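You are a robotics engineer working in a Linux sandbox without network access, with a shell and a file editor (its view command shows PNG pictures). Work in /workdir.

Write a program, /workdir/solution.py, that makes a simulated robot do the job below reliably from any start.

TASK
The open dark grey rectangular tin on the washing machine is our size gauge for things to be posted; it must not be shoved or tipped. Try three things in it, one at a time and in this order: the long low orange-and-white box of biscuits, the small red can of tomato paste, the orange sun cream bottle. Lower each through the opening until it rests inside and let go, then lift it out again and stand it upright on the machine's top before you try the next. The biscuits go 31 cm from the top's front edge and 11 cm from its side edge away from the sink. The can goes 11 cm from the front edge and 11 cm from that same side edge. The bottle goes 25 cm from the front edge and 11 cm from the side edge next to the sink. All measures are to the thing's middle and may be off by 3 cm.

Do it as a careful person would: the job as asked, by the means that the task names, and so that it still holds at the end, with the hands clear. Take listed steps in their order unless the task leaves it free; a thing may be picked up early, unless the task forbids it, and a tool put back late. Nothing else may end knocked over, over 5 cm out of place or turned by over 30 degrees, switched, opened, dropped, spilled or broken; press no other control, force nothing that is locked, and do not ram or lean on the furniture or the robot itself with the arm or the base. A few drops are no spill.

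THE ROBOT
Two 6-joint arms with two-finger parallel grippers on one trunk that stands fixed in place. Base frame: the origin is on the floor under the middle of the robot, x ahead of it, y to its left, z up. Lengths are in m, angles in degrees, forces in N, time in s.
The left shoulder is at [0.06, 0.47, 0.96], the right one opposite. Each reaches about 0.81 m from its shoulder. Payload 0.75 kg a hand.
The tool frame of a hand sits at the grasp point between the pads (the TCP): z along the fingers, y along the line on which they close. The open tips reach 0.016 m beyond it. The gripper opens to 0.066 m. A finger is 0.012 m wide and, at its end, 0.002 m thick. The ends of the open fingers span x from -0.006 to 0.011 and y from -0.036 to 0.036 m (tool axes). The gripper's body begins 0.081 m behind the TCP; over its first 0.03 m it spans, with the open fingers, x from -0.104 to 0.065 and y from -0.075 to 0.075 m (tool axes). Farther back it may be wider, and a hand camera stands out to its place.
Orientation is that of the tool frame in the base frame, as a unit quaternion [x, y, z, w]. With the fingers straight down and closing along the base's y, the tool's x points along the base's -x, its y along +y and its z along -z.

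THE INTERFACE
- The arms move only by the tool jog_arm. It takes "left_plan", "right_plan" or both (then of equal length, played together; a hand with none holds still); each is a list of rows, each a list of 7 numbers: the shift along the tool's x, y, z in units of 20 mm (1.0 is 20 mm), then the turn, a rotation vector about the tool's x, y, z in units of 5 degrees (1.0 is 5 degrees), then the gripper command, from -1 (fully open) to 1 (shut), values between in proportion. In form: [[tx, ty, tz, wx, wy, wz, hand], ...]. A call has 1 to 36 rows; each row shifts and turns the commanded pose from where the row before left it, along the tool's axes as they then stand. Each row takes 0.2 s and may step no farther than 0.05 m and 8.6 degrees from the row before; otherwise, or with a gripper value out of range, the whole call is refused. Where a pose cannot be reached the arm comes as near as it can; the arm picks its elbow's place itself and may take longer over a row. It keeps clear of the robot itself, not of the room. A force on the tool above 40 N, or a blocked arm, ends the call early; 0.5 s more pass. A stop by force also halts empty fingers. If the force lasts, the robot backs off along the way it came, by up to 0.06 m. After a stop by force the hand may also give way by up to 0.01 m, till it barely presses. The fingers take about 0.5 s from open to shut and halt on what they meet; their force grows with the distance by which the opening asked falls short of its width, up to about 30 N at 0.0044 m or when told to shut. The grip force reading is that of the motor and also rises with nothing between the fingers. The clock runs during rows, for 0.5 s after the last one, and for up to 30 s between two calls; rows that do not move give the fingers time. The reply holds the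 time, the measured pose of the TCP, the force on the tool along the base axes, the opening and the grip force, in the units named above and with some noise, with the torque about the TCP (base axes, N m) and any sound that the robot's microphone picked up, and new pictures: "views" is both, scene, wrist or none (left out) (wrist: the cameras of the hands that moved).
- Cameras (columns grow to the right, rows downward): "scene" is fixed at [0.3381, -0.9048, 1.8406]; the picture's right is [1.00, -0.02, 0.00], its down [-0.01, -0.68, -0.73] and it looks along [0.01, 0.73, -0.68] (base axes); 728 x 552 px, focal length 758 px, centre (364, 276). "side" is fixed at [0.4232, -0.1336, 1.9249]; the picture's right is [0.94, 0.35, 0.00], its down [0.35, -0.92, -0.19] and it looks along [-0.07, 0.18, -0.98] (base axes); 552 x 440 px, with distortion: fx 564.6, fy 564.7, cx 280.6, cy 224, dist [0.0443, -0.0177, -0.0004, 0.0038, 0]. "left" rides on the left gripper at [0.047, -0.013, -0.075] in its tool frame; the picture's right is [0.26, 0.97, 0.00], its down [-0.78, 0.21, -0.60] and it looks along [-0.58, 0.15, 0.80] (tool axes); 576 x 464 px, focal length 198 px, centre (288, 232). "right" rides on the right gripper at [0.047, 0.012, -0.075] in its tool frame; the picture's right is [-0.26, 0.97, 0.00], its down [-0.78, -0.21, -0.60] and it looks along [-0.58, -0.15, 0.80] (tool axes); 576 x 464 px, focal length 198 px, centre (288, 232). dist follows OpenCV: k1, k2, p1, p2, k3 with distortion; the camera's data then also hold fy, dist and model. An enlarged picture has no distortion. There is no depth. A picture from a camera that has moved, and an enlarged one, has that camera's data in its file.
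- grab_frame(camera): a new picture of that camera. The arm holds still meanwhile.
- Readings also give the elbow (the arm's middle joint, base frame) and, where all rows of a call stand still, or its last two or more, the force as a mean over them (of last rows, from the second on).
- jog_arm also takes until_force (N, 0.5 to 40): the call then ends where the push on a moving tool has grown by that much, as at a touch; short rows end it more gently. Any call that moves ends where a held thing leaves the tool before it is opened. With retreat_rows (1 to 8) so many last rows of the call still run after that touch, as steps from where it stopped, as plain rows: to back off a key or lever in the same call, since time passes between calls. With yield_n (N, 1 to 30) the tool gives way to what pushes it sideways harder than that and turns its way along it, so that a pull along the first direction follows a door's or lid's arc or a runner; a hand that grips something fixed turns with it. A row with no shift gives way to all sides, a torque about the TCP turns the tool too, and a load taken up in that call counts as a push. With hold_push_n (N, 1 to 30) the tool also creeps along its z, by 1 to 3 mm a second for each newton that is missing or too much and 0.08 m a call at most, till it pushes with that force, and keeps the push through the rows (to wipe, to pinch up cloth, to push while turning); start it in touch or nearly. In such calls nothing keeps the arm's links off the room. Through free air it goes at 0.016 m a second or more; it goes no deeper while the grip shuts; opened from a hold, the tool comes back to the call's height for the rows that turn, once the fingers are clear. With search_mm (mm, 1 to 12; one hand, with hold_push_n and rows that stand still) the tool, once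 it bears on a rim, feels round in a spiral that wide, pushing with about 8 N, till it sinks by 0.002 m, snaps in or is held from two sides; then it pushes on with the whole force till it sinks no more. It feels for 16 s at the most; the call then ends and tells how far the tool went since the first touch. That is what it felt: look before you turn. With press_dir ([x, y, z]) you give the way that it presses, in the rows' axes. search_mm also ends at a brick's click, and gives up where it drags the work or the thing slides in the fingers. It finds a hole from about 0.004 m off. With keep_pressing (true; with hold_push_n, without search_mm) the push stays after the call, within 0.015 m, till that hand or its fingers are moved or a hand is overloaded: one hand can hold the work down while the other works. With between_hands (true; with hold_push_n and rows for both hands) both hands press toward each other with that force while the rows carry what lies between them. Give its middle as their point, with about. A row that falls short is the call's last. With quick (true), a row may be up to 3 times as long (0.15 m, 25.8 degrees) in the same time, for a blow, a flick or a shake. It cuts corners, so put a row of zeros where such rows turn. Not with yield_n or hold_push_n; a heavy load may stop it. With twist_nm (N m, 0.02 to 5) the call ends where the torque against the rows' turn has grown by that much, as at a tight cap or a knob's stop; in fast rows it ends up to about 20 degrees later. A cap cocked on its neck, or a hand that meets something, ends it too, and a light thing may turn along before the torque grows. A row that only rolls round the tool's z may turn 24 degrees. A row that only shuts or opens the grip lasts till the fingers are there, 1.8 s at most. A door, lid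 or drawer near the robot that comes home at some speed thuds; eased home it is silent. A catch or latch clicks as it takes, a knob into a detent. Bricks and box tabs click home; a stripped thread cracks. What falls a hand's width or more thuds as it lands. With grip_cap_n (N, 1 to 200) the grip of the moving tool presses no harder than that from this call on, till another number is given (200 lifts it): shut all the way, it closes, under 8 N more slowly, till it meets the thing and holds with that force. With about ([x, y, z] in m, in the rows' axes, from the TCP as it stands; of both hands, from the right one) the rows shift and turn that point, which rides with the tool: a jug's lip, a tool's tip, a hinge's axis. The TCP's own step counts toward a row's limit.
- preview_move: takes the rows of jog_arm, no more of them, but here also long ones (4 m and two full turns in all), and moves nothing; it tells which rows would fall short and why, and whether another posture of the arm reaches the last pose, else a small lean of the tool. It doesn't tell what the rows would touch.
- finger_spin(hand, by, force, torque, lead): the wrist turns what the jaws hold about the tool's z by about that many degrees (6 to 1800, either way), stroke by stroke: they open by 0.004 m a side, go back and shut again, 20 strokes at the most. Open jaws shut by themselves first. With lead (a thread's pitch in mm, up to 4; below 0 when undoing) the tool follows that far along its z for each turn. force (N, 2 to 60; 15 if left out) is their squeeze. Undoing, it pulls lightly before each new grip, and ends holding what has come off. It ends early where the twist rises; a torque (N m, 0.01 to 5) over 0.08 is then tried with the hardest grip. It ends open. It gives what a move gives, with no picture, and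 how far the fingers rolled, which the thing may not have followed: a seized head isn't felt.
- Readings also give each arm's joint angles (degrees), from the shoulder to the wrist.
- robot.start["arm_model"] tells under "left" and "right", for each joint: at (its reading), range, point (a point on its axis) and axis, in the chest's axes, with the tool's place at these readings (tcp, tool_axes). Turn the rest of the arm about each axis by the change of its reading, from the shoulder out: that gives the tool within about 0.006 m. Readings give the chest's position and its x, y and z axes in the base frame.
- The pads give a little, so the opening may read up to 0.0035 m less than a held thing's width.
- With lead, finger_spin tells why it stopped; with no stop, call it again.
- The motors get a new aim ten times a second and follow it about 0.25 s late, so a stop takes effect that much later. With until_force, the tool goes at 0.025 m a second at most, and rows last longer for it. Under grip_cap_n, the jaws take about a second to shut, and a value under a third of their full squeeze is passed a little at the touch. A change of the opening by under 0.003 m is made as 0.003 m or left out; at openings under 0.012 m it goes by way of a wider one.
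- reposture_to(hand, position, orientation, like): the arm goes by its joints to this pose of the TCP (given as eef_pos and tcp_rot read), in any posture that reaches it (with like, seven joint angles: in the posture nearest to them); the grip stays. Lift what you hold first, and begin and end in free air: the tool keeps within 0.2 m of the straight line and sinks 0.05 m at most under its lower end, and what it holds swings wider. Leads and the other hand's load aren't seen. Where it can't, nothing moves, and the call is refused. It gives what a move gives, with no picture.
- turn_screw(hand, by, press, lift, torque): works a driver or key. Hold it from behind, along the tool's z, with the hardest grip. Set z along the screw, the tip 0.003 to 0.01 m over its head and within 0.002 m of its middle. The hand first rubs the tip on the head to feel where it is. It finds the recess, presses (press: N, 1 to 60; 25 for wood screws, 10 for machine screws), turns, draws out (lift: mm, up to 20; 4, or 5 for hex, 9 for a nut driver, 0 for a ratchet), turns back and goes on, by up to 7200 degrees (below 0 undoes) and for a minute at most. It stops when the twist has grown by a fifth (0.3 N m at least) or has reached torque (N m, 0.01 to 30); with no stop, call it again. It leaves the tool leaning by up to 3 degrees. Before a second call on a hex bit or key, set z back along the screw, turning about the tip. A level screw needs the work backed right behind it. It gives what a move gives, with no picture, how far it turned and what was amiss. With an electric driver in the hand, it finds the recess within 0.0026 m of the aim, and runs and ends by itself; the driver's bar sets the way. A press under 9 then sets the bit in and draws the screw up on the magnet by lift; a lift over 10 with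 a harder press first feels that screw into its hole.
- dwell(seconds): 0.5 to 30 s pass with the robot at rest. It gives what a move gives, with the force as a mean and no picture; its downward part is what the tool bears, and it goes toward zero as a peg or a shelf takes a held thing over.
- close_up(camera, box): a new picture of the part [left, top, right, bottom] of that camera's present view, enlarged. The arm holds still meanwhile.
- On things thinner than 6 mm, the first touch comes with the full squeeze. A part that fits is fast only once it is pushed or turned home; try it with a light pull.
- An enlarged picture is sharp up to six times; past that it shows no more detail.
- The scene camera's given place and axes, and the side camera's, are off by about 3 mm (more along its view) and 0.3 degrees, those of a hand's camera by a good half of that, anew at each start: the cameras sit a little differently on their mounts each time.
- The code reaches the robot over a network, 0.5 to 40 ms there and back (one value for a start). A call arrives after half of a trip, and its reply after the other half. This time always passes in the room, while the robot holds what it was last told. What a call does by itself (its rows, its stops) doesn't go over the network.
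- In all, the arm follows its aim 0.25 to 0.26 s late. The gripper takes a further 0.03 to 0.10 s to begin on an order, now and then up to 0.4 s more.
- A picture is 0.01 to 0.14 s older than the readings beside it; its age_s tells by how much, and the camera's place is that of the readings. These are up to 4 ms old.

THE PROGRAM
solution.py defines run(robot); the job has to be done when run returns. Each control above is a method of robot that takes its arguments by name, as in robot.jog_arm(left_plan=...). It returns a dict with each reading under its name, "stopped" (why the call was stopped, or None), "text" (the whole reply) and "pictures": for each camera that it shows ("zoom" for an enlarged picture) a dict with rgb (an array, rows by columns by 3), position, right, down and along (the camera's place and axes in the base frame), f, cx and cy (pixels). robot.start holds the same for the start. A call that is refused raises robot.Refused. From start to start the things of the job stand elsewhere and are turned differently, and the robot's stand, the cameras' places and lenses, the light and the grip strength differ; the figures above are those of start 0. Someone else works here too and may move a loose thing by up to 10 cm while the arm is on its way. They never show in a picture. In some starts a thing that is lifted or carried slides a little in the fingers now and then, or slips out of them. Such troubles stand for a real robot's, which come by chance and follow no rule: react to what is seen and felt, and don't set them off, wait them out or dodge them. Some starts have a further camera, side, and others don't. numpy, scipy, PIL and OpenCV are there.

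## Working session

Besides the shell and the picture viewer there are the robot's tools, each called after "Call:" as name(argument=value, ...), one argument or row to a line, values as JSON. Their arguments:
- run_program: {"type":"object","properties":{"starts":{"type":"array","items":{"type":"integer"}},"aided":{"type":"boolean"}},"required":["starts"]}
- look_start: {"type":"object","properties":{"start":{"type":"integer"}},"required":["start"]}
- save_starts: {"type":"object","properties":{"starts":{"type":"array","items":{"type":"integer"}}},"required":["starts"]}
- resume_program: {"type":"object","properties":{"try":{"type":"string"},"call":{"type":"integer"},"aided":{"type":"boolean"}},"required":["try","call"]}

Start 0 reads:
time_s: 0.0
left_eef_pos: [0.3388, 0.2464, 1.107]
left_tcp_rot: [0.001, 1.0, 0.003, -0.004]
left_wrist_force: [-0.2, 0.4, -0.2]
left_torque: [-0.06, -0.01, -0.03]
left_grip_width: 0.066
left_grip_force: 0.1
left_joint angles: [38.8, 0.7, 0.0, 80.2, 0.0, 99.8, 38.6]
left_elbow: [0.109, 0.43, 1.2589]
right_eef_pos: [0.2725, -0.0988, 1.1059]
right_tcp_rot: [-0.001, 1.0, -0.005, -0.004]
right_wrist_force: [0.9, 0.9, 1.8]
right_torque: [-0.04, 0.02, -0.01]
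right_grip_width: 0.066
right_grip_force: 0.2
right_joint angles: [60.1, 15.9, 0.0, 60.0, 0.2, 104.9, 60.0]
right_elbow: [0.129, -0.3489, 1.2321]
chest position: [-0.0002, 0.0, 0.9598]
chest axes: [[1.0, -0.0004, 0.0], [0.0004, 1.0, 0.0], [0.0, 0.0, 1.0]]
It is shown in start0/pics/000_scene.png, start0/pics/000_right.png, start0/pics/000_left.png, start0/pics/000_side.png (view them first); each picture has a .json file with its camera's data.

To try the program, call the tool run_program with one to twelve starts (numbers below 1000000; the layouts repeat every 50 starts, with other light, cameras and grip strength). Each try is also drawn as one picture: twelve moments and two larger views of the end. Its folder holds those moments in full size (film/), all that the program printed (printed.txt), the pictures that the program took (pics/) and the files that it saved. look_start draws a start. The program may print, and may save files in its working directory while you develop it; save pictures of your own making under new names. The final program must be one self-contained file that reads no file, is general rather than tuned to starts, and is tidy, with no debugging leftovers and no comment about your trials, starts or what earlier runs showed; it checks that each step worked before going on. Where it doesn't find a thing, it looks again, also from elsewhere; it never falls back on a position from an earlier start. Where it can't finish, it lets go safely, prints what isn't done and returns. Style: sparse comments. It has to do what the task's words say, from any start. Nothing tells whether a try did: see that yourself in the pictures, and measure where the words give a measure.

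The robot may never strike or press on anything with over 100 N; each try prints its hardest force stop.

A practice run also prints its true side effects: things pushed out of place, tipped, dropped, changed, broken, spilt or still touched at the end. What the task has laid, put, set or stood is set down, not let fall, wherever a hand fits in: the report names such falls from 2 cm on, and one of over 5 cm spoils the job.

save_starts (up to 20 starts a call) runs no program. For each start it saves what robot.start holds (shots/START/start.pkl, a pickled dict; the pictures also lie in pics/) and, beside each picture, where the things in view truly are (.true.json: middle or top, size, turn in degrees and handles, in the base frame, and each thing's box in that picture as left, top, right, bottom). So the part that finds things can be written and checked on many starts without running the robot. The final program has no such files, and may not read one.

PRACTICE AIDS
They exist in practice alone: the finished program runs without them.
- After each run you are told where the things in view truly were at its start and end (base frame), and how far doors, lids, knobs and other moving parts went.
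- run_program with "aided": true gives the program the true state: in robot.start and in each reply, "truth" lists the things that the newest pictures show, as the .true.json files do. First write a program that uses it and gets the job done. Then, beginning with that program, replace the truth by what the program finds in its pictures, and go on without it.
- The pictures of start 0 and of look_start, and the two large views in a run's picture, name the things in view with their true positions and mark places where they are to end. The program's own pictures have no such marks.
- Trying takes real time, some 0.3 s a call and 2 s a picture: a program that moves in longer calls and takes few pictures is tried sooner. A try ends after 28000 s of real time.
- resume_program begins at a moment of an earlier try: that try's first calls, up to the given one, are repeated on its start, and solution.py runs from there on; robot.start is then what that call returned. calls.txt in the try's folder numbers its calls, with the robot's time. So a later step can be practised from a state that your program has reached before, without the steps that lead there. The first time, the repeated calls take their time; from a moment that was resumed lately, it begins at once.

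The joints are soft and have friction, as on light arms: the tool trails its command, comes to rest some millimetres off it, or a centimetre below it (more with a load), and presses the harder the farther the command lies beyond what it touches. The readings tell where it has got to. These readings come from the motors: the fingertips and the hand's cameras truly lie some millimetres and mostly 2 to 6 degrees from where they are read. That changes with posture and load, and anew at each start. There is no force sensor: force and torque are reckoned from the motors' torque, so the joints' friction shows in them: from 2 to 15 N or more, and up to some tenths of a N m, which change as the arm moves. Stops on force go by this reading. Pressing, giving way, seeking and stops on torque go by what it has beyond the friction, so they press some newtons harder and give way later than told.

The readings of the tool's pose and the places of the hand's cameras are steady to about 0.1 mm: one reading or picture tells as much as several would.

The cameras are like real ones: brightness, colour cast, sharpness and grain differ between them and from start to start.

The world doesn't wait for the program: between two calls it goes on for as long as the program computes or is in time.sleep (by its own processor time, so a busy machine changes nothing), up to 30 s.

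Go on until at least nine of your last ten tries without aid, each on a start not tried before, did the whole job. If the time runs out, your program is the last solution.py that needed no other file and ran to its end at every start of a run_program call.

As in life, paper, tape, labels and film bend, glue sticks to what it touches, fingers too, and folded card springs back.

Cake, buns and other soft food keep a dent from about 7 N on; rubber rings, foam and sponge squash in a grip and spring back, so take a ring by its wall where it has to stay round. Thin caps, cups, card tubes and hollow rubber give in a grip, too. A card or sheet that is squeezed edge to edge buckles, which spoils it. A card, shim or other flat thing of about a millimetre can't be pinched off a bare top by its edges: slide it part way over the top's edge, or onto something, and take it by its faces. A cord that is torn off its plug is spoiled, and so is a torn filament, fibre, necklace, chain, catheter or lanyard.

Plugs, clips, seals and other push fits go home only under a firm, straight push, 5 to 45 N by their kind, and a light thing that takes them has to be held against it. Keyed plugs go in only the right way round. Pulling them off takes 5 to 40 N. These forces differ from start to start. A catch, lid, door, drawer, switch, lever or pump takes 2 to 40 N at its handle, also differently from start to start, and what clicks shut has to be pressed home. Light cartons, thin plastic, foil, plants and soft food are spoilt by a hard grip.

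```bash
cd /workdir; ls -laR . | head -50; for f in start0/pics/*.json; do echo $f; cat $f; echo; done; python3 -c "import sys,cv2,scipy,numpy;print(sys.version,cv2.__version__,scipy.__version__,numpy.__version__)"; nproc; free -g
```

```text
.:
total 16
drwxr-xr-x  4 agent agent 4096 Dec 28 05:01 .
drwxr-xr-x 22 root  root  4096 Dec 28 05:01 ..
drwxr-xr-x  2 agent agent 4096 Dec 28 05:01 pics
drwxr-xr-x  3 agent agent 4096 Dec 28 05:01 start0

./pics:
total 8
drwxr-xr-x 2 agent agent 4096 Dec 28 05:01 .
drwxr-xr-x 4 agent agent 4096 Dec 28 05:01 ..

./start0:
total 12
drwxr-xr-x 3 agent agent 4096 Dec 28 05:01 .
drwxr-xr-x 4 agent agent 4096 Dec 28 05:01 ..
drwxr-xr-x 2 agent agent 4096 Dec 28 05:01 pics

./start0/pics:
total 1608
drwxr-xr-x 2 agent agent   4096 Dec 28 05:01 .
drwxr-xr-x 3 agent agent   4096 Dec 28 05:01 ..
-rw-r--r-- 1 agent agent    197 Jan  1  1970 000_left.json
-rw-r--r-- 1 agent agent 341298 Jan  1  1970 000_left.png
-rw-r--r-- 1 agent agent    199 Jan  1  1970 000_right.json
-rw-r--r-- 1 agent agent 330522 Jan  1  1970 000_right.png
-rw-r--r-- 1 agent agent    198 Jan  1  1970 000_scene.json
-rw-r--r-- 1 agent agent 603181 Jan  1  1970 000_scene.png
-rw-r--r-- 1 agent agent    277 Jan  1  1970 000_side.json
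-rw-r--r-- 1 agent agent 339634 Jan  1  1970 000_side.png
start0/pics/000_left.json
{"position": [0.2924, 0.2345, 1.1826], "right": [-0.2547, 0.967, 0.0094], "down": [0.7807, 0.1998, 0.5921], "along": [0.5707, 0.1581, -0.8058], "f": 197.6, "cx": 288.0, "cy": 232.0, "age_s": 0.126}
start0/pics/000_right.json
{"position": [0.2267, -0.0857, 1.1818], "right": [0.254, 0.9672, -0.0114], "down": [0.781, -0.1982, 0.5922], "along": [0.5705, -0.1593, -0.8057], "f": 197.6, "cx": 288.0, "cy": 232.0, "age_s": 0.127}
start0/pics/000_scene.json
{"position": [0.3381, -0.9048, 1.8406], "right": [0.9998, -0.0179, 0.0], "down": [-0.0122, -0.6811, -0.7321], "along": [0.0131, 0.732, -0.6812], "f": 758.3, "cx": 364.0, "cy": 276.0, "age_s": 0.114}
start0/pics/000_side.json
{"position": [0.4232, -0.1336, 1.9249], "right": [0.9363, 0.3513, 0.0], "down": [0.3451, -0.9197, -0.1874], "along": [-0.0658, 0.1755, -0.9823], "f": 564.6, "cx": 280.6, "cy": 224.0, "fy": 564.7, "dist": [0.0443, -0.0177, -0.0004, 0.0038, 0], "model": "radial", "age_s": 0.094}
3.13.15 (main, Aug  5 2026, 12:25:43) [GCC 15.3.0] 4.12.0 1.16.1 2.3.5
2
               total        used        free      shared  buff/cache   available
Mem:               3           0           3           0           0           3
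Swap:              0           0           0
```

View /workdir/start0/pics/000_scene.png

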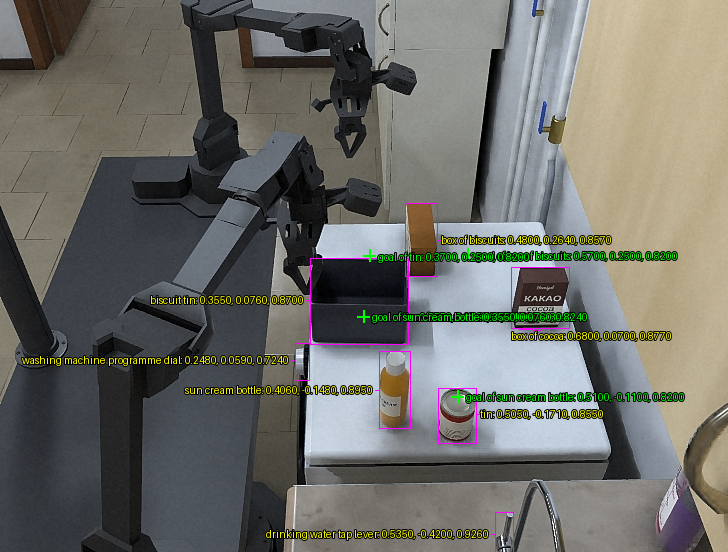

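View /workdir/start0/pics/000_right.png

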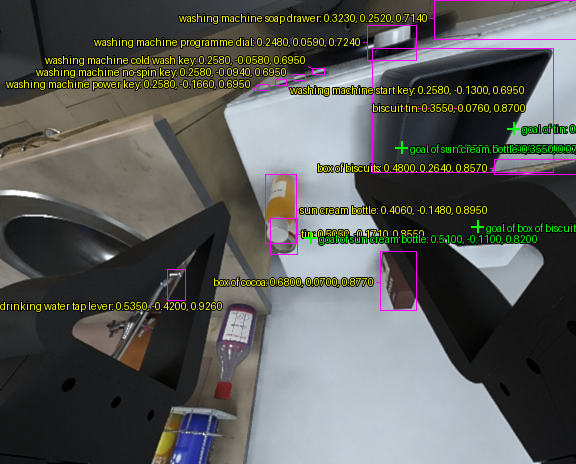

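View /workdir/start0/pics/000_left.png

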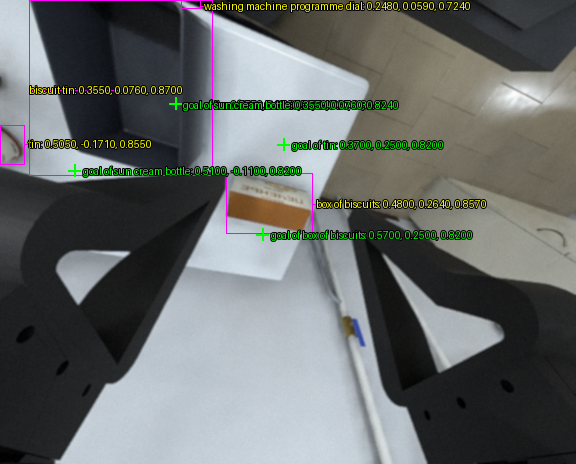

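View /workdir/start0/pics/000_side.png

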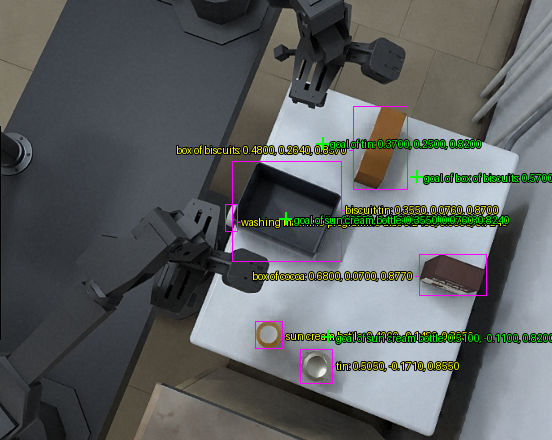

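Call:
save_starts(
  starts=[0,1,2,3,4,5,6,7,8,9,10,11,12,13,14,15,16,17,18,19],
)

```text
shots/0: start.pkl, pics/000_scene.true.json, pics/000_right.true.json, pics/000_left.true.json, pics/000_side.true.json
shots/1: start.pkl, pics/000_scene.true.json, pics/000_right.true.json, pics/000_left.true.json, pics/000_side.true.json
shots/2: start.pkl, pics/000_scene.true.json, pics/000_right.true.json, pics/000_left.true.json, pics/000_side.true.json
shots/3: start.pkl, pics/000_scene.true.json, pics/000_right.true.json, pics/000_left.true.json, pics/000_side.true.json
shots/4: start.pkl, pics/000_scene.true.json, pics/000_right.true.json, pics/000_left.true.json, pics/000_side.true.json
shots/5: start.pkl, pics/000_scene.true.json, pics/000_right.true.json, pics/000_left.true.json, pics/000_side.true.json
shots/6: start.pkl, pics/000_scene.true.json, pics/000_right.true.json, pics/000_left.true.json, pics/000_side.true.json
shots/7: start.pkl, pics/000_scene.true.json, pics/000_right.true.json, pics/000_left.true.json, pics/000_side.true.json
shots/8: start.pkl, pics/000_scene.true.json, pics/000_right.true.json, pics/000_left.true.json, pics/000_side.true.json
shots/9: start.pkl, pics/000_scene.true.json, pics/000_right.true.json, pics/000_left.true.json, pics/000_side.true.json
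shots/10: start.pkl, pics/000_scene.true.json, pics/000_right.true.json, pics/000_left.true.json, pics/000_side.true.json
shots/11: start.pkl, pics/000_scene.true.json, pics/000_right.true.json, pics/000_left.true.json, pics/000_side.true.json
shots/12: start.pkl, pics/000_scene.true.json, pics/000_right.true.json, pics/000_left.true.json, pics/000_side.true.json
shots/13: start.pkl, pics/000_scene.true.json, pics/000_right.true.json, pics/000_left.true.json, pics/000_side.true.json
shots/14: start.pkl, pics/000_scene.true.json, pics/000_right.true.json, pics/000_left.true.json, pics/000_side.true.json
shots/15: start.pkl, pics/000_scene.true.json, pics/000_right.true.json, pics/000_left.true.json, pics/000_side.true.json
shots/16: start.pkl, pics/000_scene.true.json, pics/000_right.true.json, pics/000_left.true.json, pics/000_side.true.json
shots/17: start.pkl, pics/000_scene.true.json, pics/000_right.true.json, pics/000_left.true.json, pics/000_side.true.json
shots/18: start.pkl, pics/000_scene.true.json, pics/000_right.true.json, pics/000_left.true.json, pics/000_side.true.json
shots/19: start.pkl, pics/000_scene.true.json, pics/000_right.true.json, pics/000_left.true.json, pics/000_side.true.json
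```

```bash
cd /workdir; ls -R shots/0; cat shots/0/pics/000_scene.true.json; echo; python3 -c "
import pickle,pprint
d=pickle.load(open('shots/0/start.pkl','rb'))
for k,v in d.items():
    if k=='pictures':
        for c,p in v.items():
            print(c,{a:(b.shape if a=='rgb' else b) for a,b in p.items()})
    else:
        print(k, end=': '); pprint.pprint(v,width=200)
"
```

```text
shots/0:
pics
start.pkl

shots/0/pics:
000_left.json
000_left.png
000_left.true.json
000_right.json
000_right.png
000_right.true.json
000_scene.json
000_scene.png
000_scene.true.json
000_side.json
000_side.png
000_side.true.json
{"time_s": 0.0, "things": [{"name": "box of biscuits", "centre": [0.48, 0.264, 0.857], "size": [0.14, 0.05, 0.075], "yaw": -90.0, "tilt": 0, "foot_top_z": [0.82, 0.895], "box": [405, 203, 437, 276]}, {"name": "dark box", "top": [0.355, 0.076, 0.824], "size": [0.164, 0.114], "yaw": 178.0}, {"name": "washer top", "top": [0.504, 0.074, 0.82], "size": [0.42, 0.52], "yaw": 180.0}, {"name": "tin", "centre": [0.505, -0.171, 0.855], "size": [0.054, 0.053, 0.07], "yaw": 127.0, "tilt": 0, "foot_top_z": [0.82, 0.89], "box": [438, 388, 476, 443]}, {"name": "sun cream bottle", "centre": [0.406, -0.148, 0.895], "size": [0.046, 0.046, 0.15], "yaw": -48.0, "tilt": 0, "foot_top_z": [0.82, 0.97], "box": [379, 351, 410, 428]}, {"name": "biscuit tin", "centre": [0.355, 0.076, 0.87], "size": [0.17, 0.12, 0.1], "yaw": 178.0, "tilt": 0, "foot_top_z": [0.82, 0.92], "box": [310, 258, 408, 344]}, {"name": "washing machine soap drawer", "centre": [0.323, 0.252, 0.714], "handles": [[0.262, 0.259, 0.712]], "moves": "slides", "axis": [-1.0, 0.0, 0.0], "now": 0.0, "shut_open": [0.0, 0.15]}, {"name": "washing machine no-spin key", "centre": [0.258, -0.094, 0.695], "handles": [[0.255, -0.094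, 0.695]], "moves": "slides", "axis": [1.0, 0.0, 0.0], "now": -0.0, "shut_open": [0.0, 0.003]}, {"name": "washing machine start key", "centre": [0.258, -0.13, 0.695], "handles": [[0.255, -0.13, 0.695]], "moves": "slides", "axis": [1.0, 0.0, 0.0], "now": -0.0, "shut_open": [0.0, 0.003]}, {"name": "washing machine cold wash key", "centre": [0.258, -0.058, 0.695], "handles": [[0.255, -0.058, 0.695]], "moves": "slides", "axis": [1.0, 0.0, 0.0], "now": -0.0, "shut_open": [0.0, 0.003]}, {"name": "washing machine programme dial", "centre": [0.248, 0.059, 0.724], "handles": [[0.24, 0.059, 0.724]], "moves": "turns", "axis": [1.0, 0.0, 0.0], "pivot": [0.261, 0.059, 0.724], "now": 0.0, "shut_open": [0.0, 315.0], "box": [295, 343, 309, 380]}, {"name": "washing machine power key", "centre": [0.258, -0.166, 0.695], "handles": [[0.255, -0.166, 0.695]], "moves": "slides", "axis": [1.0, 0.0, 0.0], "now": -0.0, "shut_open": [0.0, 0.003]}, {"name": "box of cocoa", "centre": [0.68, 0.07, 0.877], "size": [0.08, 0.04, 0.115], "yaw": 180.0, "tilt": 0, "foot_top_z": [0.82, 0.935], "box": [511, 267, 569, 328]}, {"name": "drinking water tap lever", "centre": [0.535, -0.42, 0.926], "handles": [[0.535, -0.416, 0.963]], "moves": "turns", "axis": [0.0, -1.0, 0.0], "pivot": [0.535, -0.425, 0.913], "now": 0.0, "shut_open": [0.0, 80.0], "box": [495, 512, 513, 552]}]}
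stopped: None
text: ('time_s: 0.0\n'
 'left_eef_pos: [0.3388, 0.2464, 1.107]\n'
 'left_tcp_rot: [0.001, 1.0, 0.003, -0.004]\n'
 'left_wrist_force: [-0.2, 0.4, -0.2]\n'
 'left_torque: [-0.06, -0.01, -0.03]\n'
 'left_grip_width: 0.066\n'
 'left_grip_force: 0.1\n'
 'left_joint angles: [38.8, 0.7, 0.0, 80.2, 0.0, 99.8, 38.6]\n'
 'left_elbow: [0.109, 0.43, 1.2589]\n'
 'right_eef_pos: [0.2725, -0.0988, 1.1059]\n'
 'right_tcp_rot: [-0.001, 1.0, -0.005, -0.004]\n'
 'right_wrist_force: [0.9, 0.9, 1.8]\n'
 'right_torque: [-0.04, 0.02, -0.01]\n'
 'right_grip_width: 0.066\n'
 'right_grip_force: 0.2\n'
 'right_joint angles: [60.1, 15.9, 0.0, 60.0, 0.2, 104.9, 60.0]\n'
 'right_elbow: [0.129, -0.3489, 1.2321]\n'
 'chest position: [-0.0002, 0.0, 0.9598]\n'
 'chest axes: [[1.0, -0.0004, 0.0], [0.0004, 1.0, 0.0], [0.0, 0.0, 1.0]]')
time_s: 0.0
left_eef_pos: [0.3388, 0.2464, 1.107]
left_tcp_rot: [0.001, 1.0, 0.003, -0.004]
left_wrist_force: [-0.2, 0.4, -0.2]
left_torque: [-0.06, -0.01, -0.03]
left_grip_width: 0.066
left_grip_force: 0.1
left_joint angles: [38.8, 0.7, 0.0, 80.2, 0.0, 99.8, 38.6]
left_elbow: [0.109, 0.43, 1.2589]
right_eef_pos: [0.2725, -0.0988, 1.1059]
right_tcp_rot: [-0.001, 1.0, -0.005, -0.004]
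right_wrist_force: [0.9, 0.9, 1.8]
right_torque: [-0.04, 0.02, -0.01]
right_grip_width: 0.066
right_grip_force: 0.2
right_joint angles: [60.1, 15.9, 0.0, 60.0, 0.2, 104.9, 60.0]
right_elbow: [0.129, -0.3489, 1.2321]
chest position: [-0.0002, 0.0, 0.9598]
chest axes: [[1.0, -0.0004, 0.0], [0.0004, 1.0, 0.0], [0.0, 0.0, 1.0]]
scene {'position': array([ 0.3381, -0.9048,  1.8406]), 'right': array([ 0.9998, -0.0179,  0.    ]), 'down': array([-0.0122, -0.6811, -0.7321]), 'along': array([ 0.0131,  0.732 , -0.6812]), 'f': 758.3, 'cx': 364.0, 'cy': 276.0, 'age_s': 0.114, 'rgb': (552, 728, 3)}
right {'position': array([ 0.2267, -0.0857,  1.1818]), 'right': array([ 0.254 ,  0.9672, -0.0114]), 'down': array([ 0.781 , -0.1982,  0.5922]), 'along': array([ 0.5705, -0.1593, -0.8057]), 'f': 197.6, 'cx': 288.0, 'cy': 232.0, 'age_s': 0.127, 'rgb': (464, 576, 3)}
left {'position': array([0.2924, 0.2345, 1.1826]), 'right': array([-0.2547,  0.967 ,  0.0094]), 'down': array([0.7807, 0.1998, 0.5921]), 'along': array([ 0.5707,  0.1581, -0.8058]), 'f': 197.6, 'cx': 288.0, 'cy': 232.0, 'age_s': 0.126, 'rgb': (464, 576, 3)}
side {'position': array([ 0.4232, -0.1336,  1.9249]), 'right': array([0.9363, 0.3513, 0.    ]), 'down': array([ 0.3451, -0.9197, -0.1874]), 'along': array([-0.0658,  0.1755, -0.9823]), 'f': 564.6, 'cx': 280.6, 'cy': 224.0, 'fy': 564.7, 'dist': array([ 0.0443, -0.0177, -0.0004,  0.0038,  0.    ]), 'model': 'radial', 'age_s': 0.094, 'rgb': (440, 552, 3)}
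arm_model: {'left': {'at': [38.76, 0.69, 0.0, 80.22, -0.01, 99.76, 38.65],
          'axis': [[0.0, 0.0, -1.0], [0.6261, 0.7798, 0.0], [0.0, 0.0, 0.0], [0.6261, 0.7798, 0.0], [-0.7699, 0.6182, -0.1581], [0.6261, 0.7798, 0.0002], [0.0089, -0.0075, 0.9999]],
          'point': [[0.06, 0.47, -0.048], [0.06, 0.47, 0.0], [0.06, 0.47, 0.0], [0.1092, 0.4305, 0.2993], [0.2632, 0.3068, 0.3309], [0.3402, 0.245, 0.3467], [0.3393, 0.2458, 0.2419]],
          'range': [[-175.0, 175.0], [-104.0, 70.0], [0.0, 0.0], [2.0, 178.0], [-175.0, 175.0], [-105.0, 126.0], [-175.0, 175.0]],
          'slides': [False, False, False, False, False, False, False],
          'tcp': [0.3385, 0.2465, 0.147],
          'tool_axes': [[-1.0, 0.0011, 0.0081], [0.0012, 1.0, 0.0075], [-0.0081, 0.0075, -0.9999]]},
 'right': {'at': [60.14, 15.91, 0.0, 59.96, 0.19, 104.88, 60.0],
           'axis': [[0.0, 0.0, 1.0], [-0.8673, 0.4979, 0.0], [0.0, 0.0, 0.0], [-0.8673, 0.4979, 0.0], [0.4828, 0.841, 0.2441], [-0.8677, 0.4972, 0.0032], [-0.0093, -0.0097, -0.9999]],
           'point': [[0.06, -0.47, -0.0481], [0.06, -0.47, 0.0], [0.06, -0.47, 0.0], [0.1295, -0.349, 0.2722], [0.226, -0.1808, 0.321], [0.2743, -0.0967, 0.3454], [0.2733, -0.0977, 0.2407]],
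           'range': [[-175.0, 175.0], [-104.0, 70.0], [0.0, 0.0], [2.0, 178.0], [-175.0, 175.0], [-105.0, 126.0], [-175.0, 175.0]],
           'slides': [False, False, False, False, False, False, False],
           'tcp': [0.2725, -0.0986, 0.1457],
           'tool_axes': [[-1.0, -0.0024, 0.0085], [-0.0025, 1.0, -0.0097], [-0.0085, -0.0097, -0.9999]]}}
```

Call:
save_starts(
  starts=[20,21,22,23,24,25,26,27,28,29,30,31,32,33,34,35,36,37,38,39],
)

```text
shots/20: start.pkl, pics/000_scene.true.json, pics/000_right.true.json, pics/000_left.true.json, pics/000_side.true.json
shots/21: start.pkl, pics/000_scene.true.json, pics/000_right.true.json, pics/000_left.true.json, pics/000_side.true.json
shots/22: start.pkl, pics/000_scene.true.json, pics/000_right.true.json, pics/000_left.true.json, pics/000_side.true.json
shots/23: start.pkl, pics/000_scene.true.json, pics/000_right.true.json, pics/000_left.true.json, pics/000_side.true.json
shots/24: start.pkl, pics/000_scene.true.json, pics/000_right.true.json, pics/000_left.true.json, pics/000_side.true.json
shots/25: start.pkl, pics/000_scene.true.json, pics/000_right.true.json, pics/000_left.true.json, pics/000_side.true.json
shots/26: start.pkl, pics/000_scene.true.json, pics/000_right.true.json, pics/000_left.true.json, pics/000_side.true.json
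shots/27: start.pkl, pics/000_scene.true.json, pics/000_right.true.json, pics/000_left.true.json, pics/000_side.true.json
shots/28: start.pkl, pics/000_scene.true.json, pics/000_right.true.json, pics/000_left.true.json, pics/000_side.true.json
shots/29: start.pkl, pics/000_scene.true.json, pics/000_right.true.json, pics/000_left.true.json, pics/000_side.true.json
shots/30: start.pkl, pics/000_scene.true.json, pics/000_right.true.json, pics/000_left.true.json, pics/000_side.true.json
shots/31: start.pkl, pics/000_scene.true.json, pics/000_right.true.json, pics/000_left.true.json, pics/000_side.true.json
shots/32: start.pkl, pics/000_scene.true.json, pics/000_right.true.json, pics/000_left.true.json, pics/000_side.true.json
shots/33: start.pkl, pics/000_scene.true.json, pics/000_right.true.json, pics/000_left.true.json, pics/000_side.true.json
shots/34: start.pkl, pics/000_scene.true.json, pics/000_right.true.json, pics/000_left.true.json, pics/000_side.true.json
shots/35: start.pkl, pics/000_scene.true.json, pics/000_right.true.json, pics/000_left.true.json, pics/000_side.true.json
shots/36: start.pkl, pics/000_scene.true.json, pics/000_right.true.json, pics/000_left.true.json, pics/000_side.true.json
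shots/37: start.pkl, pics/000_scene.true.json, pics/000_right.true.json, pics/000_left.true.json, pics/000_side.true.json
shots/38: start.pkl, pics/000_scene.true.json, pics/000_right.true.json, pics/000_left.true.json, pics/000_side.true.json
shots/39: start.pkl, pics/000_scene.true.json, pics/000_right.true.json, pics/000_left.true.json, pics/000_side.true.json
```

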